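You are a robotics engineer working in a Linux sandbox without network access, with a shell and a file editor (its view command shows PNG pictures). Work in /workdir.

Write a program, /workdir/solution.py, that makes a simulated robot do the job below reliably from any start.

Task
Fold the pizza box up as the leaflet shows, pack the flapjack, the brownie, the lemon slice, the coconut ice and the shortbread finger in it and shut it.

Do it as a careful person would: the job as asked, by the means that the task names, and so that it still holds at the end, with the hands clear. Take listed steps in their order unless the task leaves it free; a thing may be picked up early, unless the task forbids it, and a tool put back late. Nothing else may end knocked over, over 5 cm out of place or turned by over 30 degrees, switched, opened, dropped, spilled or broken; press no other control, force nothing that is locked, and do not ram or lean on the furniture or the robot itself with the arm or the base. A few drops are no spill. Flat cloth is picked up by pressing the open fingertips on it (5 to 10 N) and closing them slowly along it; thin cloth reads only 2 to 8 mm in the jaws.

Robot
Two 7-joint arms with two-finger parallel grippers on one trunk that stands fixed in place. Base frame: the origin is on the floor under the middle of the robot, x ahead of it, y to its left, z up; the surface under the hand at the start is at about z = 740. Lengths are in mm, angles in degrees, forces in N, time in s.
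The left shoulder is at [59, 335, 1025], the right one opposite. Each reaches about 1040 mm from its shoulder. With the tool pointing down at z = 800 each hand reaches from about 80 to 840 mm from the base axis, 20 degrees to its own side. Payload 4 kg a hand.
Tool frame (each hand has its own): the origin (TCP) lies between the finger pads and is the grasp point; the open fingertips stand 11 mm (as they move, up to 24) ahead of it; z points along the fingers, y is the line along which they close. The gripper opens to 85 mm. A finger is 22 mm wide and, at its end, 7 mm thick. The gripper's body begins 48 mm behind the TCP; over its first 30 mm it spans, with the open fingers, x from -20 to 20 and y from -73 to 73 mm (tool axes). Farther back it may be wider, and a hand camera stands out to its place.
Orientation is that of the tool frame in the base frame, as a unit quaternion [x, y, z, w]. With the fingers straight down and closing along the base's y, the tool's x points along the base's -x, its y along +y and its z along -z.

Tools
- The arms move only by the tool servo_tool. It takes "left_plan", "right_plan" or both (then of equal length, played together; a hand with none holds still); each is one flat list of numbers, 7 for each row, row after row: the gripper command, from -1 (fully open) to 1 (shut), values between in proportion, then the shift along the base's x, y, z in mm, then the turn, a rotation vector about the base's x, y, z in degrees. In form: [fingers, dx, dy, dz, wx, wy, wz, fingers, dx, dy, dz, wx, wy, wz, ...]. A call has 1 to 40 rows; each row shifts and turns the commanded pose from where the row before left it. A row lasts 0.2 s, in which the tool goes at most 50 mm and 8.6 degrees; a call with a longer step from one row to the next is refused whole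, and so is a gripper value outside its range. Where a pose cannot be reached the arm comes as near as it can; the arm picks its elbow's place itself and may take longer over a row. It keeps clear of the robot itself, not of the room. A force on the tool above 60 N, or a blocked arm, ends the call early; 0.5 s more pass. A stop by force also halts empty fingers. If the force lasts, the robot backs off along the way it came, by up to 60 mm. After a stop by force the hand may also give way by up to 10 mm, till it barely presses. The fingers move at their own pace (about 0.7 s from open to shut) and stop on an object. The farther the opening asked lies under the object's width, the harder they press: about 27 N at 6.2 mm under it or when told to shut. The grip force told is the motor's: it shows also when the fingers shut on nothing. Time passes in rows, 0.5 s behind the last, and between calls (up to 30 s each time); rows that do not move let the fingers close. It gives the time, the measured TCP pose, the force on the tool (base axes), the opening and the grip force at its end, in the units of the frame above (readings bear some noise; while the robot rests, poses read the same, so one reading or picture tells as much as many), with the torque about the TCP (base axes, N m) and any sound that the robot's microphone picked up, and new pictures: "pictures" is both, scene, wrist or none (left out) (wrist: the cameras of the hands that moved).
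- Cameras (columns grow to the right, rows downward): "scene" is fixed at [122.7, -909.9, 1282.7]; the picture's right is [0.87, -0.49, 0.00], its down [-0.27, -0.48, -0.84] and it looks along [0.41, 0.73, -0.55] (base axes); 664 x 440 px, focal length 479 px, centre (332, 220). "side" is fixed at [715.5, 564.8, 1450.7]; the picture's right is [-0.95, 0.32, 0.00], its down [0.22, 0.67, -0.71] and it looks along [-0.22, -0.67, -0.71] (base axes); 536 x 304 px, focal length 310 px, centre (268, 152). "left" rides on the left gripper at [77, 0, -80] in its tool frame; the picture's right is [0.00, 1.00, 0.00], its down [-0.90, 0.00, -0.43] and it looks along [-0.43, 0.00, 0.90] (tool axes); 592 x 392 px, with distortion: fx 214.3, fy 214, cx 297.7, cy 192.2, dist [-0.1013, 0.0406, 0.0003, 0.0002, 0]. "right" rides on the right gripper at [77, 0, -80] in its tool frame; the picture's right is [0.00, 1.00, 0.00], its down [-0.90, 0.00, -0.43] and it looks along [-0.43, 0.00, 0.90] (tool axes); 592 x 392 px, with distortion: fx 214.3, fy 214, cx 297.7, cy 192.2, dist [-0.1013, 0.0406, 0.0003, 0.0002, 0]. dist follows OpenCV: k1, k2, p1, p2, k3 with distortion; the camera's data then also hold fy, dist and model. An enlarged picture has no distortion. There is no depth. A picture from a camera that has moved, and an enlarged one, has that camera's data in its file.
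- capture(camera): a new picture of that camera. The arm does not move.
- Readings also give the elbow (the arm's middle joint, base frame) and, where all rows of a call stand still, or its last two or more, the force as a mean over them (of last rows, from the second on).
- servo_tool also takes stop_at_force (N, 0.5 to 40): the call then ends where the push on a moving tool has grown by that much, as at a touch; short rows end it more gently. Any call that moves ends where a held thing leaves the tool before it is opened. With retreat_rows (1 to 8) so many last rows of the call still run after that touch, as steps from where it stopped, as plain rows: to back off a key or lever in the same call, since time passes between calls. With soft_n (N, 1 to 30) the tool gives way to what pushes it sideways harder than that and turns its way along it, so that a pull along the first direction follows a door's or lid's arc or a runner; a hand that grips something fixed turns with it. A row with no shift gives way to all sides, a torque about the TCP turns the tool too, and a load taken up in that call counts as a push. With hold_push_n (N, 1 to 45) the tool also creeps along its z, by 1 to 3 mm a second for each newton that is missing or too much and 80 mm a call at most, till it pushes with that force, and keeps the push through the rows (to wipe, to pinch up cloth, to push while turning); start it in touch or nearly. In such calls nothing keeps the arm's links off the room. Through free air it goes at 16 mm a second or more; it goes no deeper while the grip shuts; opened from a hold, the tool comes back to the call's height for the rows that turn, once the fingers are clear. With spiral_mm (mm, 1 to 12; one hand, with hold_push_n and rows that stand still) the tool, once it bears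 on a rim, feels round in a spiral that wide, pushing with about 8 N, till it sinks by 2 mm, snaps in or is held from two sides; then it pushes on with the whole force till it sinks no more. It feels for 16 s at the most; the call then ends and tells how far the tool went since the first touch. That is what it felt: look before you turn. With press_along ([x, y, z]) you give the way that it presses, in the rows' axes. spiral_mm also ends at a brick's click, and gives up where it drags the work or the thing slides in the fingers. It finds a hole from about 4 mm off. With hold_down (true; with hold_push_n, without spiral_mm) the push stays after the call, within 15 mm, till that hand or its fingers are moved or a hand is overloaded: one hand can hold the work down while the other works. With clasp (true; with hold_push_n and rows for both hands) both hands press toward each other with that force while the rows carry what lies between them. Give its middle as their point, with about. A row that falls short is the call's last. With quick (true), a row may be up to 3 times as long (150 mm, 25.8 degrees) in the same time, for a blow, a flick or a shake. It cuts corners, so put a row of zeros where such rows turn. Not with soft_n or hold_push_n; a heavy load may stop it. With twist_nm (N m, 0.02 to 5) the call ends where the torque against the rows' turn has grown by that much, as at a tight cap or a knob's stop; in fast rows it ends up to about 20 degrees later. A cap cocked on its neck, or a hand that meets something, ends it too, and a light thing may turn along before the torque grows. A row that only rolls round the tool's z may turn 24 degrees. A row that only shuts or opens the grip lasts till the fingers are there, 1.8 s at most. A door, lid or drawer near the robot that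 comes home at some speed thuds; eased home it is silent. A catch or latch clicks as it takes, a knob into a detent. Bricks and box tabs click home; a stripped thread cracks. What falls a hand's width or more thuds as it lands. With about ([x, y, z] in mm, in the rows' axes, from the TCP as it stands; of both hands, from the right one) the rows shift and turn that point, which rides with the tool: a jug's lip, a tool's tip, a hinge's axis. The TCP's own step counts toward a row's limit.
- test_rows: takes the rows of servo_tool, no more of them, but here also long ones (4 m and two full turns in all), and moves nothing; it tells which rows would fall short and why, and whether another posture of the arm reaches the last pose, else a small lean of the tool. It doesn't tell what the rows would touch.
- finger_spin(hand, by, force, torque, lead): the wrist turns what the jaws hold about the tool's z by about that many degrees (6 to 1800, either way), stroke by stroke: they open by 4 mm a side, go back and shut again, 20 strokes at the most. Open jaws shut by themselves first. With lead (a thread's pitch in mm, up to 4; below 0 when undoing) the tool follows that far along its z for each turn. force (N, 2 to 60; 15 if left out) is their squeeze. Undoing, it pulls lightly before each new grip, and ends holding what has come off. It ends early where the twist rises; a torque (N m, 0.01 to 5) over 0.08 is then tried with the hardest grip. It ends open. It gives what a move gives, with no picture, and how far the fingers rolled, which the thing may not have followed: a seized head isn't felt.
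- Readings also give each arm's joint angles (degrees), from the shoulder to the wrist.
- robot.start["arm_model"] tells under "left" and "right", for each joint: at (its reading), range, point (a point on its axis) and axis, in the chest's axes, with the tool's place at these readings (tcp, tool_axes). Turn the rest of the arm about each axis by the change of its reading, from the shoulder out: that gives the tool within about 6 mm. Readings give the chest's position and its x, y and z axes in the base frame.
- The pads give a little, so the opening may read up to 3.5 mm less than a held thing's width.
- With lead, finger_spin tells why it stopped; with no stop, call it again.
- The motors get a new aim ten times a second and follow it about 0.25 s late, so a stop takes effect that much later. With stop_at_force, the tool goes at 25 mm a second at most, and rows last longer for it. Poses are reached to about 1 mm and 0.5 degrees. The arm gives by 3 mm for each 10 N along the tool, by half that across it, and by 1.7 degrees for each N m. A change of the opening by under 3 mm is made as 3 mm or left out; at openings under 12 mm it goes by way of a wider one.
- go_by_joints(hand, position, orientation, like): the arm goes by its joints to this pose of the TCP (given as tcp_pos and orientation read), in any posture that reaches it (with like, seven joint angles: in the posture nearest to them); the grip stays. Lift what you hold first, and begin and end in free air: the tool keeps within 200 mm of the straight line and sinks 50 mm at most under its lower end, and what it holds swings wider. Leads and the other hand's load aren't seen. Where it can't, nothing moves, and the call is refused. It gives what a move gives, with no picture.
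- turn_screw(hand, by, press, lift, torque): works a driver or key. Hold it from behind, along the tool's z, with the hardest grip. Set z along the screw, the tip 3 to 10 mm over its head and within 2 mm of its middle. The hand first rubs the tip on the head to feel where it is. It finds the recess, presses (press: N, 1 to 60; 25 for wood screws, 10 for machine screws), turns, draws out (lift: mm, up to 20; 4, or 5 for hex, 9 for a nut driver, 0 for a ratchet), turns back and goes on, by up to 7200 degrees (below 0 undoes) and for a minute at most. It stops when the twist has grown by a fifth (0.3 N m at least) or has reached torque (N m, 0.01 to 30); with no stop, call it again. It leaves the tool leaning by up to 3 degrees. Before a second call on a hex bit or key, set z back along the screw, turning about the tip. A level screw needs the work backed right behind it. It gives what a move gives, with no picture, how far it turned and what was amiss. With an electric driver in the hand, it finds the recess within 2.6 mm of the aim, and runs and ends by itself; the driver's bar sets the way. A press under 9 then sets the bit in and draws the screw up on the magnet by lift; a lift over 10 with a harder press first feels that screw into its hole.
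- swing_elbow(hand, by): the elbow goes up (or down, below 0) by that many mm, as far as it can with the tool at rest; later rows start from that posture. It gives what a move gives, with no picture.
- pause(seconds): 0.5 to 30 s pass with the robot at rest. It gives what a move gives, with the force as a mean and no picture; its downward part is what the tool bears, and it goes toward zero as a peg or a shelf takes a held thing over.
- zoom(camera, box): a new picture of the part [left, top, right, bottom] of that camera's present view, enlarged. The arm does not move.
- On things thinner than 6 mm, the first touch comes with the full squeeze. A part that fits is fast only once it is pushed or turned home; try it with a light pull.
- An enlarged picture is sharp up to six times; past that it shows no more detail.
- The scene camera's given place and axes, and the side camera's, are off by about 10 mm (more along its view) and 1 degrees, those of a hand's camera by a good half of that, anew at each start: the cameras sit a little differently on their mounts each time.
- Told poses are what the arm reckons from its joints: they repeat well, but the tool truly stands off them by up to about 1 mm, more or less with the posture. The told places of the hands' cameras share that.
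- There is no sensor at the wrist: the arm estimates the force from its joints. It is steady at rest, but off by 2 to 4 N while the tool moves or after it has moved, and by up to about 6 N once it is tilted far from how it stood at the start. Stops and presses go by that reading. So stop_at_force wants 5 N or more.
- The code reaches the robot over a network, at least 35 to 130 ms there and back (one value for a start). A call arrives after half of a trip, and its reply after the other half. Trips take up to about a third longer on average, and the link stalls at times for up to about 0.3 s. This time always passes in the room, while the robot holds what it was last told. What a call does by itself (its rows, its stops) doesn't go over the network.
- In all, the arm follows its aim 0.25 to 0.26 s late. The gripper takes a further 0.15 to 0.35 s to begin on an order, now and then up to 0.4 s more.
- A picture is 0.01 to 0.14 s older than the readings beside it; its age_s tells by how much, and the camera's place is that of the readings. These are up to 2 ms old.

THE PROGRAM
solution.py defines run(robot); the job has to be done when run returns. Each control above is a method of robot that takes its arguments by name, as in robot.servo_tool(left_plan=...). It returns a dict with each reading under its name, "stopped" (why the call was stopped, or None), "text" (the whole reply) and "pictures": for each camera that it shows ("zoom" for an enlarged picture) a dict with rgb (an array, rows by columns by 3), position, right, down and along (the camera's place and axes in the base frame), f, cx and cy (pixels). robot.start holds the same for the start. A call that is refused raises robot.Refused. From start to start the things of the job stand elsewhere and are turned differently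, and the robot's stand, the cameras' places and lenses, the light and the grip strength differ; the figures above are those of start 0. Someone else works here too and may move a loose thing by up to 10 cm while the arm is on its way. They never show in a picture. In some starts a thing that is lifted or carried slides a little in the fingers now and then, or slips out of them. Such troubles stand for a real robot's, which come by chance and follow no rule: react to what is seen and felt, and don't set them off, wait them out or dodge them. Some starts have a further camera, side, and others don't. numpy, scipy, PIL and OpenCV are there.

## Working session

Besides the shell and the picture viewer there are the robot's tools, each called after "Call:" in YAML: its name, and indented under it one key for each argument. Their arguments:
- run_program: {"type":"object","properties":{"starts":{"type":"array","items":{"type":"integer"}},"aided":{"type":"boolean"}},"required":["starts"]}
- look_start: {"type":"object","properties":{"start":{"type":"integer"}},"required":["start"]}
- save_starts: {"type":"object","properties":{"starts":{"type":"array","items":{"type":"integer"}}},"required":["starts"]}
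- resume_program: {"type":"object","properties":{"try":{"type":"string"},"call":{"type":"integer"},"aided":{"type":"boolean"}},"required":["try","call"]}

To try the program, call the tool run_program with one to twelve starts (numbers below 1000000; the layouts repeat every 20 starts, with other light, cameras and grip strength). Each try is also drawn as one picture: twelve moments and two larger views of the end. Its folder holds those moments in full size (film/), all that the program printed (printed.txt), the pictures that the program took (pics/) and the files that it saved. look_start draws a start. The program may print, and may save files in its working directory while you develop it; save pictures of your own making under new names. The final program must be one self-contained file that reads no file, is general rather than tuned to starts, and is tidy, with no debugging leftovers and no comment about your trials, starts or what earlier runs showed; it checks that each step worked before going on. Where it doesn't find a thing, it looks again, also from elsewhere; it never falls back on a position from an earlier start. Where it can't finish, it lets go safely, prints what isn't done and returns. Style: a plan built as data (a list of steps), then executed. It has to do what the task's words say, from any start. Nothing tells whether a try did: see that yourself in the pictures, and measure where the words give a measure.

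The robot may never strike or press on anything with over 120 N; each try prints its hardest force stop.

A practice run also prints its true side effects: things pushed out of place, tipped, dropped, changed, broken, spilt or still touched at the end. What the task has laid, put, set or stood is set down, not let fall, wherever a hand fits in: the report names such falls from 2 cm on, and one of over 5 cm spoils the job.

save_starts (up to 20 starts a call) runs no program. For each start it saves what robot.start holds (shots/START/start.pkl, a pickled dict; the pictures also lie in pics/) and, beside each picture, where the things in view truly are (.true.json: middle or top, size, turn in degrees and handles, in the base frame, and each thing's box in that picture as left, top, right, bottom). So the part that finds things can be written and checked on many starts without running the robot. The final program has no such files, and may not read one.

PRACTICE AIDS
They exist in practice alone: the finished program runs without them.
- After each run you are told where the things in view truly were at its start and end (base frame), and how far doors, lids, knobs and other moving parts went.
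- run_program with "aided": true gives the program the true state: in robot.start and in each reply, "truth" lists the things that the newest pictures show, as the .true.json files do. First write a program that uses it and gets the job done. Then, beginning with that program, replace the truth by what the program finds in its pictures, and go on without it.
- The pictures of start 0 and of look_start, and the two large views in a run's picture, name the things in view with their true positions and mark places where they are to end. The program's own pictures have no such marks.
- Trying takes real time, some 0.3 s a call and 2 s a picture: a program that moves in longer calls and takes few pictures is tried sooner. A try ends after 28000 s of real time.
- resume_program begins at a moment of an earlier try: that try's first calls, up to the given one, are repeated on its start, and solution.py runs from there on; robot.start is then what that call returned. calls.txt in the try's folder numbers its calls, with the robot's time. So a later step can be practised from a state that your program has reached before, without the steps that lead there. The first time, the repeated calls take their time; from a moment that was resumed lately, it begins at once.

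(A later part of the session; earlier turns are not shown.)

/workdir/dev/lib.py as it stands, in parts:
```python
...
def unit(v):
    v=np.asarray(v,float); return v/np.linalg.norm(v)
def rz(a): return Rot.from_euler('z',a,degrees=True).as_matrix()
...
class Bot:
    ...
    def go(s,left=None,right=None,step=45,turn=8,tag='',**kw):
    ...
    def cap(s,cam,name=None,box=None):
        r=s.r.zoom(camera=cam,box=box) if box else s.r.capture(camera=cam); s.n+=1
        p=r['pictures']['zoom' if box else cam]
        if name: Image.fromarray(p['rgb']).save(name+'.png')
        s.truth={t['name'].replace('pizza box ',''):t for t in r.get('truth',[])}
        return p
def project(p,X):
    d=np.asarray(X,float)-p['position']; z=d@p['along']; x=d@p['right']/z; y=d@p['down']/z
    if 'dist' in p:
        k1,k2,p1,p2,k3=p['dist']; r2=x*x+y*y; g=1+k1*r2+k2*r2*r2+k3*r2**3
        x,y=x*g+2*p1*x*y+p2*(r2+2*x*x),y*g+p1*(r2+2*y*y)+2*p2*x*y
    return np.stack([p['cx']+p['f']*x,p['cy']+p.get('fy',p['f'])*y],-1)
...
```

```bash
cd /workdir; ls; ls dev; cat dev/lib.py dev/common.py dev/p1.py
```

```text
dev
last.sh
m.png
m_left0.png
m_left1.png
m_right0.png
m_right1.png
m_scene0.png
m_scene1.png
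mk.sh
mont.py
pics
runs
shots
solution.py
start0
summ.py
common.py
e1.py
e2.py
e3.py
e4.py
e5.py
k1.py
kin.py
lib.py
o2.py
o3.py
ortho.py
p1.py
import numpy as np, cv2, pickle, time
from scipy.spatial.transform import Rotation as Rot
from PIL import Image
np.set_printoptions(precision=1, suppress=True, linewidth=200)
def unit(v):
    v=np.asarray(v,float); return v/np.linalg.norm(v)
def rz(a): return Rot.from_euler('z',a,degrees=True).as_matrix()
def rv(ax,a): return Rot.from_rotvec(unit(ax)*np.radians(a)).as_matrix()
def tool(z,y):
    z=unit(z); y=np.asarray(y,float); y=unit(y-z*(y@z)); return np.column_stack([np.cross(y,z),y,z])
def gcmd(w): return float(np.clip(1-2*w/85.0,-1,1))
class Bot:
    def __init__(s,robot):
        s.r=robot; s.last=robot.start; s.p={}; s.R={}; s.w={}; s.n=0
        for h in('left','right'):
            s.sync(h); s.w[h]=s.last[h+'_width'] if s.last[h+'_grasp_force']<5 else 0
    def sync(s,h):
        s.p[h]=np.array(s.last[h+'_tcp_pos'],float); s.R[h]=Rot.from_quat(s.last[h+'_orientation']).as_matrix()
    def rows(s,h,way,step=45,turn=8):
        p,R,w=s.p[h],s.R[h],s.w[h]; out=[]
        for q in way:
            p2=p if q[0] is None else np.asarray(q[0],float); R2=R if q[1] is None else q[1]
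            if len(q)>2 and q[2] is not None: w=q[2]
            d=p2-p; r=np.degrees(Rot.from_matrix(R2@R.T).as_rotvec())
            n=max(1,int(np.ceil(max(np.linalg.norm(d)/step,np.linalg.norm(r)/turn)-1e-6)))
            if len(q)>3: n=max(n,q[3])
            out+=[[gcmd(w),*(d/n),*(r/n)]]*n; p,R=p2,R2
        return out,(p,R,w)
    def go(s,left=None,right=None,step=45,turn=8,tag='',**kw):
        P={};E={}
        for h,way in(('left',left),('right',right)):
            if way: P[h],E[h]=s.rows(h,way,step,turn)
        n=max(len(v) for v in P.values())
        for h in P: P[h]=P[h]+[[P[h][-1][0],0,0,0,0,0,0]]*(n-len(P[h]))
        for i in range(0,n,40):
            s.last=r=s.r.servo_tool(**{h+'_plan':[float(x) for row in P[h][i:i+40] for x in row] for h in P},**kw); s.n+=1
            if r['stopped']: break
        for h in P:
            s.p[h],s.R[h],s.w[h]=E[h]
            err=np.array(r[h+'_tcp_pos'])-s.p[h]
            ea=np.degrees(Rot.from_matrix(Rot.from_quat(r[h+'_orientation']).as_matrix()@s.R[h].T).magnitude())
            F=np.array(r[h+'_ft_force']); F=s.B.T@F if hasattr(s,'B') else F
            snd=[l[:110] for l in r['text'].split('\n') if 'sound' in l or 'short' in l or 'heard' in l] if h==list(P)[-1] else ''
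            log(f"[{s.n}] {tag} {h[0]} e={np.linalg.norm(err):.1f}/{ea:.0f} F={F} w={r[h+'_width']:.0f}", ('STOP '+r['stopped'][:70]) if r['stopped'] and 'as much as' not in r['stopped'] else ('touch' if r['stopped'] else ''), snd or '', tr(r) if h==list(P)[-1] else '')
            if r['stopped'] or kw.get('hold_push_n') or kw.get('soft_n'): s.sync(h)
        return r
    def cap(s,cam,name=None,box=None):
        r=s.r.zoom(camera=cam,box=box) if box else s.r.capture(camera=cam); s.n+=1
        p=r['pictures']['zoom' if box else cam]
        if name: Image.fromarray(p['rgb']).save(name+'.png')
        s.truth={t['name'].replace('pizza box ',''):t for t in r.get('truth',[])}
        return p
def project(p,X):
    d=np.asarray(X,float)-p['position']; z=d@p['along']; x=d@p['right']/z; y=d@p['down']/z
    if 'dist' in p:
        k1,k2,p1,p2,k3=p['dist']; r2=x*x+y*y; g=1+k1*r2+k2*r2*r2+k3*r2**3
        x,y=x*g+2*p1*x*y+p2*(r2+2*x*x),y*g+p1*(r2+2*y*y)+2*p2*x*y
    return np.stack([p['cx']+p['f']*x,p['cy']+p.get('fy',p['f'])*y],-1)
SHORT={'right side':'RS','left side':'LS','right front ear':'RF','left front ear':'LF','right back ear':'RB','left back ear':'LB','front wall':'FW','wall top':'WT','inner wall':'IW','back wall':'BW','lid':'LID','right lid wing':'RW','left lid wing':'LW'}
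def tr(r):
    T={t['name'].replace('pizza box ',''):t for t in r.get('truth',[])}
    o=' '.join(f"{SHORT.get(n,n)}={t['now']:.0f}" for n,t in sorted(T.items()) if 'now' in t and abs(t['now'])>0.5)
    b=T.get('pizza box')
    return (f"box {b['centre'][0]:.0f},{b['centre'][1]:.0f},{b['centre'][2]:.0f}/{b['yaw']:.0f}/{b['tilt']} " if b else 'nobox ')+o

def log(*a):
    with open('log.txt','a') as f: print(*a,file=f)
PIV={'right side':(91.5,0),'left side':(-91.5,0),'front wall':(0,-96.5),'back wall':(0,96.5),'pizza box':(0,0)}
def tipz(w): return float(np.interp(w,[0,20,40,60,70,85],[24,23.8,22.3,19,16.5,11]))
class X(Bot):
    def __init__(s,robot):
        Bot.__init__(s,robot); s.frame()
    def tt(s): return {t['name'].replace('pizza box ',''):t for t in s.last['truth']}
    def frame(s):
        T=s.tt()
        for cam in ('scene','side','left','right'):
            if 'pizza box' in T: break
            s.last=s.r.capture(camera=cam); s.n+=1; T=s.tt()
        t=T['pizza box']; s.c=np.array(t['centre']); s.c[2]=740; yaw=t['yaw']
        ys=[np.degrees(np.arctan2(*(np.array(v['axis'])[1::-1])))+o for k,o in(('back wall',0),('front wall',180),('right side',90),('left side',-90)) if (v:=T.get(k))]
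        yaw+=np.mean([0]+[(y-yaw+180)%360-180 for y in ys]); s.B=rz(yaw)
    def W(s,x,y,z): return s.c+s.B@[x,y,z]
    def T(s,z,x):
        z=unit(z); x=np.array(x,float); x=unit(x-z*(x@z)); return s.B@np.column_stack([x,np.cross(z,x),z])
    def tip(s,P,R,w=0,n=1,off=None): return (s.W(*P)-R@np.array((0,0,tipz(w)) if off is None else off,float),R,w,n)
    def loc(s,h,off=(0,0,24)): return s.B.T@(np.array(s.last[h+'_tcp_pos'])+Rot.from_quat(s.last[h+'_orientation']).as_matrix()@np.array(off,float)-s.c)
    def shot(s,n,P=(0,0,30),r=170,cam='scene'):
        key='v'+cam
        if not hasattr(s,key): setattr(s,key,s.r.start.get('pictures',{}).get(cam) or s.cap(cam))
        v=getattr(s,key); H,Wd=v['rgb'].shape[:2]
        X=s.W(*P); u=project(v,X); r=min(r*v['f']/((X-v['position'])@v['along']),Wd/2-1); q=r*H/Wd
        x=np.clip(u[0],r,Wd-r); y=np.clip(u[1],q,H-q)
        s.cap(cam,n,[float(x-r),float(y-q),float(x+r),float(y+q)])
    def one(s,h,way,**kw): return s.go(**{h:way},**kw)
    def up(s,h,z=130):
        p=s.p[h].copy(); p[2]=740+z; s.one(h,[(p,None)],tag='up')
    def jump(s,h,q,like=None):
        p,R,w=q[:3]
        s.last=s.r.go_by_joints(hand=h,position=[float(v) for v in p],orientation=[float(v) for v in Rot.from_matrix(R).as_quat()],**({'like':like} if like else {})); s.n+=1
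        s.sync(h); log(f'[{s.n}] jump',h,s.last[h+'_joint angles'],s.last['stopped'] or '')
    def support(s,R,m):
        "tool point of the shut fingertips that leads against outer normal m (box frame)"
        d=-(R.T@(s.B@np.array(m,float)))
        sx=np.clip(d[0]*12,-1,1); sy=np.clip(d[1]*12,-1,1)
        return np.array([9*sx,5*sy,22])+2*d
    def hold(s,h,P,R,w=60,F=22,z0=70):
        s.one(h,[s.tip((P[0],P[1],z0),R,w),s.tip((P[0],P[1],25),R,w),s.tip((P[0],P[1],P[2] if len(P)>2 else 7),R,w,2)],tag='tohold')
        s.one(h,[(None,None,w,5)],hold_push_n=F,hold_down=True,press_along=[0,0,-1],tag='hold')
    def arc(s,H,d0,n0,R,angs,r=36,w=0):
        H,d0,n0=map(lambda v:np.array(v,float),(H,d0,n0)); out=[]
        a=np.radians(angs[-1]); off=s.support(R,d0*np.sin(a)-n0*np.cos(a))
        for a in np.radians(angs):
            d=d0*np.cos(a)+n0*np.sin(a); m=d0*np.sin(a)-n0*np.cos(a)
            out.append(s.tip(H+r*d+1.5*m,R,w,1,s.support(R,m)))
        return out
def ang(b,n): return b.tt()[n]['now']
XE=325
def st1(b):
    R=b.T([0,0,-1],[1,0,0])
    b.go(right=[b.tip((-20,30,30),R,85),b.tip((-20,30,6),R,85)])
    b.go(right=[(None,None,85,4)],hold_push_n=10)
    b.go(right=[(b.p['right']+[XE+100-5-b.c[0],0,0],None,85,8)],hold_push_n=10)
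    b.frame()
    b.go(right=[(None,None,85,3)],hold_push_n=22,hold_down=True)
    R=b.T([-0.7,0.2,-1],[1,0,0])
    b.go(left=[b.tip((175,-50,100),R),b.tip((165,-50,-12),R),b.tip((135,-50,-14),R)])
    b.go(left=b.arc((91.5,-50,1.5),(1,0,0),(0,0,1),R,np.r_[np.arange(-5,131,7.5),134,134]),tag='RS')
    b.go(left=[b.tip((110,-50,70),R),b.tip((110,-50,110),R)])
    b.up('right',200)
def st2(b):
    b.frame()
    RA=b.T([0,0,-1],[0,1,0]); RB=b.T([0.7,0,-1],[0,1,0])
    b.jump('right',b.tip((-170,50,200),RB))
    b.go(left=[b.tip((91.5,10,100),RA,30),b.tip((91.5,10,18),RA,30)],right=[b.tip((-170,50,60),RB)])
    b.go(left=[(None,None,0,4)])
    def roll(a,dz=0):
        Q=rv(b.B@[0,1,0],a); H=b.W(91.5,10,0); p=b.tip((91.5,10,18),RA,0)[0]
        return (H+Q@(p-H)+[0,0,dz],Q@RA,0,2)
    b.go(left=[roll(8,1)]); log(b.tt().get('left side'))
    b.go(left=[roll(16,1)]); log(b.tt().get('left side'))
    b.shot('lift',cam='side',r=250)
    b.go(right=[b.tip((-160,50,7),RB),b.tip((-126,50,7),RB)])
    b.go(left=[roll(6,0)]); log(b.tt().get('left side'))
    b.go(left=[(None,None,30,3)])
    b.go(left=[b.tip((95,10,80),RA,30)]); log(b.tt().get('left side'))
    RH=b.T([0,0.3,-1],[1,0,0])
    b.go(left=[b.tip((95,-30,90),RH,0)])
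    b.hold('left',(0,-30,9),RH,0)
    b.frame()
    b.go(right=b.arc((-91.5,50,1.5),(-1,0,0),(0,0,1),RB,np.r_[np.arange(20,131,7.5),134,134]),tag='LS')
    b.go(right=[b.tip((-110,50,70),RB),b.tip((-110,50,110),RB)])
def run(robot):
    b=X(robot); st1(b); st2(b)
```

View /workdir/start0/pics/000_scene.png

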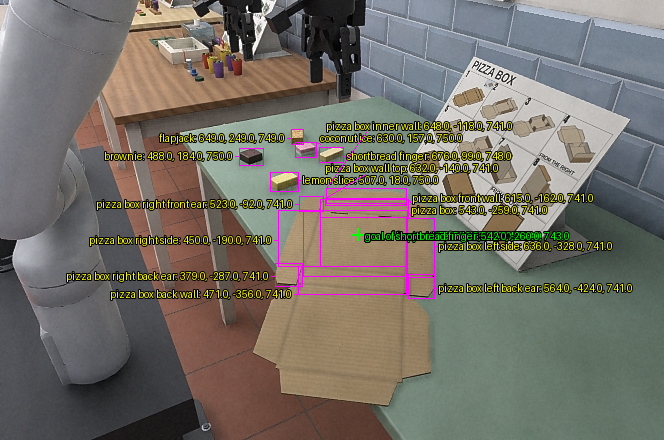

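```bash
cd /workdir; ls runs runs/$(ls runs | tail -1); cat dev/kin.py dev/k1.py; cat mk.sh last.sh mont.py summ.py; ls shots/0 shots/0/pics 2>/dev/null
```

```text
runs:
002_start8
003_start12
004_start2
005_start14
006_start14
007_start14
008_start14
009_start12
010_start12
011_start12
012_start11
012_start12
012_start14

runs/012_start14:
calls.txt
film
film.png
log.txt
pics
printed.txt
solution.py
class Arm:
    def __init__(s,m,chest=(0,0,1024.8)):
        s.q0=np.array(m['at']); s.lim=np.array(m['range']); s.P=np.array(m['point'])+chest; s.A=np.array([unit(a) for a in m['axis']])
        s.t=np.array(m['tcp'])+chest; s.R=np.array(m['tool_axes']).T
    def fk(s,q):
        R=np.eye(3); t=np.zeros(3); P=[];A=[]
        for i,a in enumerate(np.radians(np.asarray(q)-s.q0)):
            p=R@s.P[i]+t; ax=R@s.A[i]; P.append(p); A.append(ax)
            K=np.array([[0,-ax[2],ax[1]],[ax[2],0,-ax[0]],[-ax[1],ax[0],0]]); Q=np.eye(3)+np.sin(a)*K+(1-np.cos(a))*K@K
            R=Q@R; t=Q@(t-p)+p
        return R@s.t+t,R@s.R,np.array(P),np.array(A)
    def ik(s,p,R,q,n=60,center=0.0):
        q=np.array(q,float); mid=s.lim.mean(1); half=(s.lim[:,1]-s.lim[:,0])/2
        for it in range(n):
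            t,Q,P,A=s.fk(q); e=np.r_[(p-t)/300,Rot.from_matrix(R@Q.T).as_rotvec()]
            if np.linalg.norm(e)<1e-3 and (not center or it>25): break
            J=np.vstack([np.cross(A,t-P).T/300,A.T]); Ji=J.T@np.linalg.inv(J@J.T+1e-3*np.eye(6))
            d=Ji@e
            if center and it<n-15: d+=(np.eye(7)-Ji@J)@(-center*((q-mid)/half)**5)
            d*=min(1,0.4/(np.abs(d).max()+1e-9)); q=np.clip(q+np.degrees(d),s.lim[:,0],s.lim[:,1])
        return q,np.linalg.norm(e)*300
exec(open('dev/lib.py').read()); exec(open('dev/kin.py').read())
np.set_printoptions(precision=0)
d=pickle.load(open('shots/0/start.pkl','rb')); A={h:Arm(d['arm_model'][h]) for h in('left','right')}
B=rz(180)
def T(z,x):
    z=unit(z); x=np.array(x,float); x=unit(x-z*(x@z)); return B@np.column_stack([x,np.cross(z,x),z])
def test(name,h,P,z,x):
    R=T(z,x); out=[]
    for c in ((295,-200),(295,-330),(475,-200),(475,-330)):
        p=np.array([*c,740])+B@P-24*R[:,2]; best=None
        for j7 in (-120,0,120):
          for j5 in (0,):
            q=np.array([0,30,-20,90,j5,60,j7],float); q,e=A[h].ik(p,R,q,center=0.3)
            m=np.minimum(q-A[h].lim[:,0],A[h].lim[:,1]-q).min()-e*10
            if best is None or m>best[0]: best=(m,q,e)
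        out.append(f"{best[0]:4.0f} j5={best[1][4]:4.0f} j6={best[1][5]:4.0f} j7={best[1][6]:4.0f}")
    print(f'{name:14s}',h[0],' | '.join(out))
if __name__=='__main__':
  for x in ([1,0,0],[0,1,0],[0,-1,0],[-1,0,0]):
    print(x)
    test('hold','right',[-10,30,3],[0,0,-1],x)
    test('hold lean','right',[-10,30,3],[0.25,0,-1],x)
    test('LS','right',[-130,50,3],[0.7,0,-1],x)
    test('RB ear','right',[100,130,25],[0.2,-0.3,-1],x)
    test('flap','right',[0,360,5],[0,-0.7,-1],x)
    test('RS','left',[150,-50,-10],[-0.6,0.3,-1],x)
    test('pinch','left',[91,10,18],[0,0,-1],x)
    test('hold','left',[0,-30,3],[0,0.3,-1],x)
    test('LF ear','left',[-100,-130,25],[0,0.4,-1],x)
    test('holdlid','left',[0,220,3],[0,0.7,-1],x)
#!/bin/bash
cd /workdir; cat "$@" > solution.py; python3 -c "import ast;ast.parse(open('solution.py').read())"
#!/bin/bash
ls -d /workdir/runs/* | sort | tail -${1:-1} | head -1
import sys,glob,os
from PIL import Image,ImageDraw
# usage: mont.py cols scale files...
cols=int(sys.argv[1]); sc=float(sys.argv[2]); fs=sys.argv[3:]
ims=[Image.open(f).convert('RGB') for f in fs]
w=int(max(i.size[0] for i in ims)*sc); h=int(max(i.size[1] for i in ims)*sc)
M=Image.new('RGB',(w*cols,h*((len(ims)+cols-1)//cols)))
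for i,(m,f) in enumerate(zip(ims,fs)):
    m=m.resize((int(m.size[0]*sc),int(m.size[1]*sc)),Image.LANCZOS); ImageDraw.Draw(m).text((3,3),os.path.basename(f)[:-4],fill=(255,255,0))
    M.paste(m,((i%cols)*w,(i//cols)*h))
M.save('/workdir/m.png')
import json,glob,pickle,numpy as np
for s in range(20):
    T={}
    for f in glob.glob(f'shots/{s}/pics/*.true.json'):
        for t in json.load(open(f))['things']: T[t['name']]=t
    d=pickle.load(open(f'shots/{s}/start.pkl','rb'))
    b=T['pizza box']
    print(s,'box',b['centre'],b['size'],b['yaw'],'cams',list(d['pictures']),'L',d['left_tcp_pos'],'R',d['right_tcp_pos'],'chest',d['chest position'])
    c=np.array(b['centre']);a=np.radians(b['yaw']);R=np.array([[np.cos(a),np.sin(a),0],[-np.sin(a),np.cos(a),0],[0,0,1]])
    for n,t in T.items():
        if 'pivot' in t:
            if s<3: print('    ',n,(R@(np.array(t['centre'])-c)).round(),'piv',(R@(np.array(t['pivot'])-c)).round(),'ax',(R@np.array(t['axis'])).round(1),[ (R@(np.array(h)-c)).round() for h in t.get('handles',[])],t['shut_open'])
        elif n!='pizza box': print('    ',n,t.get('centre',t.get('top')),t['size'],t['yaw'])
shots/0:
pics
start.pkl

shots/0/pics:
000_left.json
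000_left.png
000_left.true.json
000_right.json
000_right.png
000_right.true.json
000_scene.json
000_scene.png
000_scene.true.json
000_side.json
000_side.png
000_side.true.json
```

```bash
cd /workdir; ls runs/002_start8 runs/002_start8/pics runs/003_start12 runs/004_start2 pics; cat shots/0/pics/000_side.true.json | head -c 3500
```

```text
pics:

runs/002_start8:
calls.txt
film
film.png
pics
printed.txt
solution.py
z0.png
z1.png
z10.png
z11.png
z2.png
z3.png
z4.png
z5.png
z6.png
z7.png
z8.png
z9.png

runs/002_start8/pics:
000_left.json
000_left.png
000_right.json
000_right.png
000_scene.json
000_scene.png
000_side.json
000_side.png
001_zoom.json
001_zoom.png
002_zoom.json
002_zoom.png
003_zoom.json
003_zoom.png
004_zoom.json
004_zoom.png
005_zoom.json
005_zoom.png
006_zoom.json
006_zoom.png
007_zoom.json
007_zoom.png
008_zoom.json
008_zoom.png
009_zoom.json
009_zoom.png
010_zoom.json
010_zoom.png
011_zoom.json
011_zoom.png
012_zoom.json
012_zoom.png

runs/003_start12:
calls.txt
film
film.png
pics
pics.pkl
printed.txt
side85.png
solution.py

runs/004_start2:
calls.txt
film
film.png
g0.png
g1.png
g2.png
h0.png
pics
printed.txt
solution.py
{"time_s": 0.0, "things": [{"name": "pizza box", "centre": [543.0, -259.0, 741.0], "size": [183.0, 193.0, 3.0], "yaw": 143.0, "tilt": 0, "foot_top_z": [740.0, 743.0], "box": [203, 108, 271, 153]}, {"name": "flapjack", "centre": [649.0, 249.0, 749.0], "size": [62.0, 34.0, 19.0], "yaw": 63.0, "tilt": 0, "foot_top_z": [740.0, 759.0], "box": [241, 256, 260, 286]}, {"name": "pizza box inside", "top": [542.0, -260.0, 743.0], "size": [156.0, 156.0], "yaw": 143.0}, {"name": "brownie", "centre": [488.0, 184.0, 750.0], "size": [44.0, 44.0, 21.0], "yaw": 104.0, "tilt": 0, "foot_top_z": [740.0, 761.0], "box": [292, 216, 316, 240]}, {"name": "lemon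 slice", "centre": [507.0, 18.0, 750.0], "size": [58.0, 34.0, 21.0], "yaw": -170.0, "tilt": 0, "foot_top_z": [740.0, 761.0], "box": [264, 173, 286, 192]}, {"name": "coconut ice", "centre": [630.0, 157.0, 750.0], "size": [44.0, 36.0, 20.0], "yaw": -179.0, "tilt": 0, "foot_top_z": [740.0, 760.0], "box": [238, 225, 258, 245]}, {"name": "shortbread finger", "centre": [676.0, 99.0, 748.0], "size": [66.0, 28.0, 17.0], "yaw": 16.0, "tilt": 0, "foot_top_z": [740.0, 757.0], "box": [211, 210, 238, 233]}, {"name": "pizza box right side", "centre": [450.0, -190.0, 741.0], "moves": "turns", "axis": [0.6, 0.8, 0.0], "pivot": [470.0, -204.0, 741.0], "now": 0.0, "shut_open": [90.0, 0.0], "box": [254, 118, 284, 155]}, {"name": "pizza box back wall", "centre": [471.0, -356.0, 741.0], "moves": "turns", "axis": [-0.8, 0.6, 0.0], "pivot": [486.0, -337.0, 741.0], "now": -0.0, "shut_open": [90.0, 0.0], "box": [226, 101, 275, 118]}, {"name": "pizza box right back ear", "centre": [379.0, -287.0, 741.0], "handles": [[370.0, -306.0, 741.0]], "moves": "turns", "axis": [-0.8, 0.6, 0.0], "pivot": [394.0, -265.0, 741.0], "now": 0.0, "shut_open": [90.0, 0.0], "box": [272, 109, 286, 120]}, {"name": "pizza box front wall", "centre": [615.0, -162.0, 741.0], "moves": "turns", "axis": [0.8, -0.6, 0.0], "pivot": [601.0, -181.0, 741.0], "now": -0.0, "shut_open": [90.0, 0.0], "box": [195, 141, 254, 164]}, {"name": "pizza box right front ear", "centre": [523.0, -92.0, 741.0], "handles": [[540.0, -76.0, 741.0]], "moves": "turns", "axis": [0.8, -0.6, 0.0], "pivot": [505.0, -115.0, 741.0], "now": -0.0, "shut_open": [90.0, 0.0], "box": [249, 152, 268, 168]}, {"name": "pizza box left side", "centre": [636.0, -328.0, 741.0], "moves": "turns", "axis": [-0.6, -0.8, 0.0], "pivot": [617.0, -314.0, 741.0], "now": -0.0, "shut_open":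 [90.0, 0.0], "box": [190, 106, 224, 141]}, {"name": "pizza box wall top", "centre": [632.0, -140.0, 741.0], "moves": "turns", "axis": [0.8, -0.6, 0.0], "pivot": [629.0, -143.0, 741.0], "now": -0.0, "shut_open": [90.0, 0.0], "box": [196, 151, 248, 164]}, {"name": "pizza box left back ear", "centre": [564.0, -424.0, 741.0], "handles": [[544.0, -435.0, 741.0]], "moves": "turns", "axis": [-0.8, 0.6, 0.0], "pivot": [581.0, -403.0, 741.0], "now": 0.0, "shut_open": [90.0, 0.0], "box": [214, 99, 230, 109]}, {"name": "pizza box inner wall", "centre": [648.0, -118.0, 741.0], "handles": [[657.0, -106.0, 741.0]], "moves": "turns", "axis": [0.8, -0.6, 0.0], "pivot": [633.0, -137.0, 741.0], "now": 0.0, "shut_open": [90.0, 0.0], "box": [190, 152, 247, 175]}]}
```

```bash
cd /workdir; python3 mont.py 4 0.5 runs/002_start8/z{0,1,2,3,4,5,6,7,8,9,10,11}.png
```

```text
(no output)
```

View /workdir/m.png

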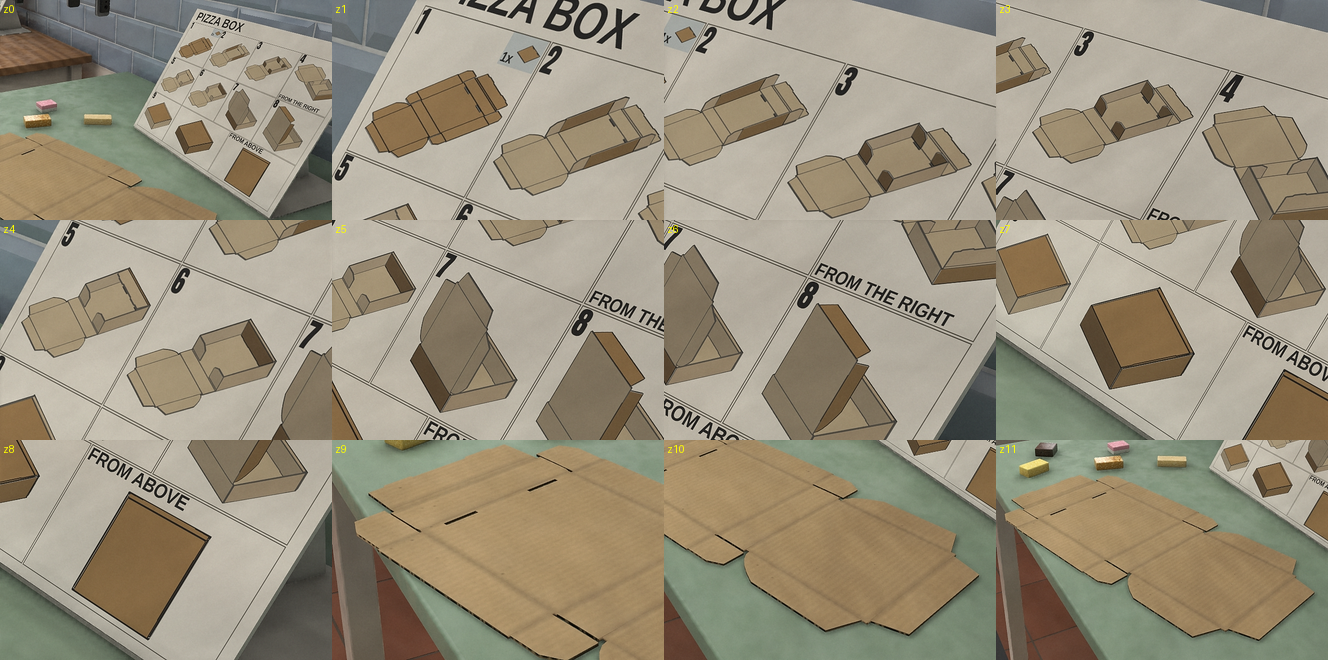

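```bash
cd /workdir
python3 - <<'E'
import pickle,numpy as np
d=pickle.load(open('shots/12/start.pkl','rb'))
print(d['arm_model']['left']['range']); print(np.round(d['arm_model']['left']['point']).tolist()); print(d['arm_model']['left']['tcp'])
E
python3 summ.py | grep box | grep -v pizza | cut -c1-75
cat > dev/common.py <<'E'
def tipz(w): return float(np.interp(w,[0,20,40,60,70,85],[24,23.8,22.3,19,16.5,11]))
V=lambda *a: np.array(a,float)
UP=V(0,0,1)
class X(Bot):
    def __init__(s,robot):
        Bot.__init__(s,robot); s.frame()
    def tt(s): return {t['name'].replace('pizza box ',''):t for t in s.last['truth']}
    def frame(s):
        T=s.tt()
        for cam in ('side','scene','left','right'):
            if 'pizza box' in T: break
            s.last=s.r.capture(camera=cam); s.n+=1; T=s.tt()
        t=T['pizza box']; s.c=np.array(t['centre']); s.c[2]=740; yaw=t['yaw']
        ys=[np.degrees(np.arctan2(*(np.array(v['axis'])[1::-1])))+o for k,o in(('back wall',0),('front wall',180),('right side',90),('left side',-90)) if (v:=T.get(k))]
        yaw+=np.mean([0]+[(y-yaw+180)%360-180 for y in ys]); s.B=rz(yaw); s.yaw=yaw%360
    def W(s,x,y,z): return s.c+s.B@[x,y,z]
    def T(s,lx,ly,az):
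        "wrist leans towards (lx,ly) (tangents), camera towards azimuth az; box frame"
        z=unit([-lx,-ly,-1]); Q=Rot.align_vectors([z],[[0,0,-1]])[0].as_matrix()
        x=Q@rz(az)[:,0]; return s.B@np.column_stack([x,np.cross(z,x),z])
    def tip(s,P,R,w=0,n=1,off=None): return (s.W(*P)-R@np.array((0,0,tipz(w)) if off is None else off,float),R,w,n)
    def loc(s,h,off=(0,0,24)): return s.B.T@(np.array(s.last[h+'_tcp_pos'])+Rot.from_quat(s.last[h+'_orientation']).as_matrix()@np.array(off,float)-s.c)
    def shot(s,n,P=(0,0,30),r=170,cam='scene'):
        key='v'+cam
        if not hasattr(s,key): setattr(s,key,s.r.start.get('pictures',{}).get(cam) or s.cap(cam))
        v=getattr(s,key); H,Wd=v['rgb'].shape[:2]
        X=s.W(*P); u=project(v,X); r=min(r*v['f']/((X-v['position'])@v['along']),Wd/2-1); q=r*H/Wd
        x=np.clip(u[0],r,Wd-r); y=np.clip(u[1],q,H-q)
        s.cap(cam,n,[float(x-r),float(y-q),float(x+r),float(y+q)])
    def one(s,h,way,**kw): return s.go(**{h:way},**kw)
    def up(s,h,z=130,w=None):
        p=s.p[h].copy(); p[2]=max(p[2],740+z)
        for i in range(3):
            if not s.one(h,[(p,None,w)],tag='up')['stopped']: break
    def over(s,h,q,z=130):
        "waypoints: rise, cross at height z, turning on the j7-safe side, to above q"
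        p0,R0=s.p[h].copy(),s.R[h]; p1,R1=np.array(q[0]),q[1]; out=[]
        top=740+z
        if p0[2]<top-1: p0[2]=top; out.append((p0.copy(),R0,None))
        p1[2]=max(p1[2],top)
        def split(R):
            Q=Rot.align_vectors([R[:,2]],[[0,0,-1]])[0]; x=Q.as_matrix().T@R[:,0]; a=np.degrees(np.arctan2(x[1],x[0]))
            return Q.as_rotvec(),((a-130)%360 if h=='left' else (a+140)%360)+(130 if h=='left' else -140)
        (v0,a0),(v1,a1)=split(R0),split(R1)
        n=max(1,int(np.ceil(max(abs(a1-a0)/7,np.degrees(Rot.from_matrix(R1@R0.T).magnitude())/7,np.linalg.norm(p1-p0)/45))))
        for t in np.arange(1,n+1)/n:
            a=a0+(a1-a0)*t; R=Rot.from_rotvec(v0+(v1-v0)*t).as_matrix()@rz(a)@np.diag([1.,-1,-1])
            out.append((p0+(p1-p0)*t,R,q[2]))
        return out
    def support(s,R,m):
        "tool point of the shut fingertips that leads against outer normal m (box frame)"
        d=-(R.T@(s.B@np.array(m,float)))
        sx=np.clip(d[0]*12,-1,1); sy=np.clip(d[1]*12,-1,1)
        return np.array([9*sx,5*sy,22])+2*d
    def low(s,R,w):
        "how far the lowest fingertip corner lies under the tip centre"
        return 9*abs(R[2,0])+(w/2+5)*abs(R[2,1])
    def hold(s,h,P,R,w=60,F=22,z=130):
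        lo=s.low(R,w)
        s.one(h,s.over(h,s.tip((P[0],P[1],25),R,w),z)+[s.tip((P[0],P[1],25+lo),R,w),s.tip((P[0],P[1],5+lo),R,w,2)],tag='tohold')
        s.one(h,[(None,None,w,4)],hold_push_n=F,hold_down=True,press_along=[0,0,-1],tag='hold')
    def arc(s,H,d0,R,angs,L=49,bite=18,n0=UP):
        "fingertip poses that bring a flap of length L (hinge point H, flat direction d0) to these angles"
        H,d0,n0=(np.array(v,float) for v in (H,d0,n0)); out=[]
        ax=-s.B.T@R[:,2]; slope=np.degrees(np.arctan2(ax@n0,ax@d0))
        for a in angs:
            e=np.radians(a); f=np.radians(max(a,slope))
            de=d0*np.cos(e)+n0*np.sin(e); df=d0*np.cos(f)+n0*np.sin(f); m=d0*np.sin(f)-n0*np.cos(f)
            off=s.support(R,d0*np.sin(f+0.1)-n0*np.cos(f+0.1)) if a<slope+6 else s.support(R,m)
            out.append(s.tip(H+L*de-bite*df+1.5*m,R,0,1,off))
        return out
def ang(b,n): return b.tt()[n]['now']
def shift(q,d): return (q[0]+d,)+tuple(q[1:])
def span(a,b,st=8): return list(np.linspace(a,b,int(np.ceil(abs(b-a)/st))+1))
E
cat > dev/p2.py <<'E'
XE=325
def drag(b,h,P,R,goal,yaw):
    b.one(h,b.over(h,b.tip((*P,25),R,85))+[b.tip((*P,25),R,85),b.tip((*P,5),R,85,2)])
    b.one(h,[(None,None,85,3)],hold_push_n=10,press_along=[0,0,-1])
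    for i in range(4):
        b.frame(); d=V(*goal,740)-b.c; da=yaw-b.yaw
        if np.linalg.norm(d)<3 and abs(da)<1.5: break
        Q=rz(da*1.15); p=b.c+d*1.05+Q@(b.p[h]-b.c)
        b.one(h,[(p,Q@b.R[h],85)],hold_push_n=10,press_along=[0,0,-1],tag='drag',step=25)
    b.up(h,60)
def st1(b):
    drag(b,'right',(0,60),b.T(0,0,270),(XE+105,min(b.c[1],-240)),180)
def st2(b):
    b.frame()
    b.hold('right',(-114,40),b.T(0,0,180),w=60,F=20,z=60)
    b.frame()
    R=b.T(0.7,-0.3,170)
    H=(-91.5,-55,1.5)
    A=b.arc(H,(1,0,0),R,[-3]+span(0,50,5),L=232,bite=24)
    pre=shift(A[0],b.B@V(25,0,0))
    b.go(left=b.over('left',pre)+[pre,A[0]],tag='under')
    b.go(left=A[1:4],tag='lift')
    b.go(left=A[4:]+[A[-1][:3]+(5,)],tag='lift')
    b.shot('s2a',cam='side',r=330)
    b.go(left=A[::-1][:7],tag='lower')
    b.up('right',100)
    b.go(left=A[::-1][7:],tag='lower')
def st3(b):
    b.frame()
    b.hold('right',(-10,50),b.T(0,0.25,270),w=60,F=22,z=100)
    b.frame()
    R=b.T(0.7,-0.3,170)
    A=b.arc((91.5,-55,1.5),(1,0,0),R,span(-10,135),bite=18)
    b.go(left=A+[A[-1][:3]+(10,)],tag='RS')
    b.shot('s3a',cam='side',r=250)
    b.go(left=A[::-1][:9]+[b.tip((130,-55,100),R)],tag='off')
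    b.up('right',130)
def run(robot):
    b=X(robot); st1(b); st2(b); st3(b)
E
./mk.sh dev/lib.py dev/common.py dev/p2.py
```

```text
[[-175.0, 175.0], [-126.0, 126.0], [-175.0, 175.0], [2.0, 145.0], [-175.0, 175.0], [-117.0, 117.0], [-175.0, 175.0]]
[[60.0, 330.0, -128.0], [60.0, 335.0, 0.0], [116.0, 346.0, 202.0], [170.0, 346.0, 406.0], [339.0, 229.0, 371.0], [426.0, 172.0, 352.0], [426.0, 172.0, 185.0]]
[426.3, 172.1, 43.0]
0 box [543.0, -259.0, 741.0] [183.0, 193.0, 3.0] 143.0 cams ['scene', 'righ
1 box [454.0, -235.0, 741.0] [183.0, 193.0, 3.0] 165.0 cams ['scene', 'righ
2 box [432.0, -161.0, 741.0] [183.0, 193.0, 3.0] 163.0 cams ['scene', 'righ
     box leaflet [770.0, -198.0, 873.0] [420.0, 193.0, 265.0] -86.0
3 box [534.0, -236.0, 741.0] [183.0, 193.0, 3.0] 166.0 cams ['scene', 'righ
4 box [472.0, -356.0, 741.0] [183.0, 193.0, 3.0] -167.0 cams ['scene', 'rig
5 box [439.0, -239.0, 741.0] [183.0, 193.0, 3.0] 154.0 cams ['scene', 'righ
6 box [360.0, -161.0, 741.0] [183.0, 193.0, 3.0] -163.0 cams ['scene', 'rig
     box leaflet [698.0, -231.0, 873.0] [420.0, 193.0, 265.0] -89.0
7 box [446.0, -195.0, 741.0] [183.0, 193.0, 3.0] 170.0 cams ['scene', 'righ
8 box [421.0, -182.0, 741.0] [183.0, 193.0, 3.0] -164.0 cams ['scene', 'rig
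9 box [421.0, -173.0, 741.0] [183.0, 193.0, 3.0] -168.0 cams ['scene', 'rig
10 box [458.0, -170.0, 741.0] [183.0, 193.0, 3.0] 153.0 cams ['scene', 'rig
11 box [489.0, -180.0, 741.0] [183.0, 193.0, 3.0] 148.0 cams ['scene', 'rig
12 box [480.0, -235.0, 741.0] [183.0, 193.0, 3.0] 178.0 cams ['scene', 'rig
13 box [435.0, -145.0, 741.0] [183.0, 193.0, 3.0] 177.0 cams ['scene', 'rig
     box leaflet [763.0, -259.0, 873.0] [420.0, 193.0, 265.0] -89.0
14 box [538.0, -176.0, 741.0] [183.0, 193.0, 3.0] 156.0 cams ['scene', 'rig
15 box [373.0, -193.0, 741.0] [183.0, 193.0, 3.0] 172.0 cams ['scene', 'rig
     box leaflet [726.0, -317.0, 873.0] [420.0, 193.0, 265.0] -103.0
16 box [427.0, -295.0, 741.0] [183.0, 193.0, 3.0] -176.0 cams ['scene', 'ri
17 box [396.0, -184.0, 741.0] [183.0, 193.0, 3.0] -179.0 cams ['scene', 'ri
     box leaflet [791.0, -171.0, 873.0] [420.0, 193.0, 265.0] -88.0
18 box [403.0, -225.0, 741.0] [183.0, 193.0, 3.0] 178.0 cams ['scene', 'rig
     box leaflet [743.0, -140.0, 873.0] [420.0, 193.0, 265.0] -96.0
19 box [501.0, -216.0, 741.0] [183.0, 193.0, 3.0] 144.0 cams ['scene', 'rig
```

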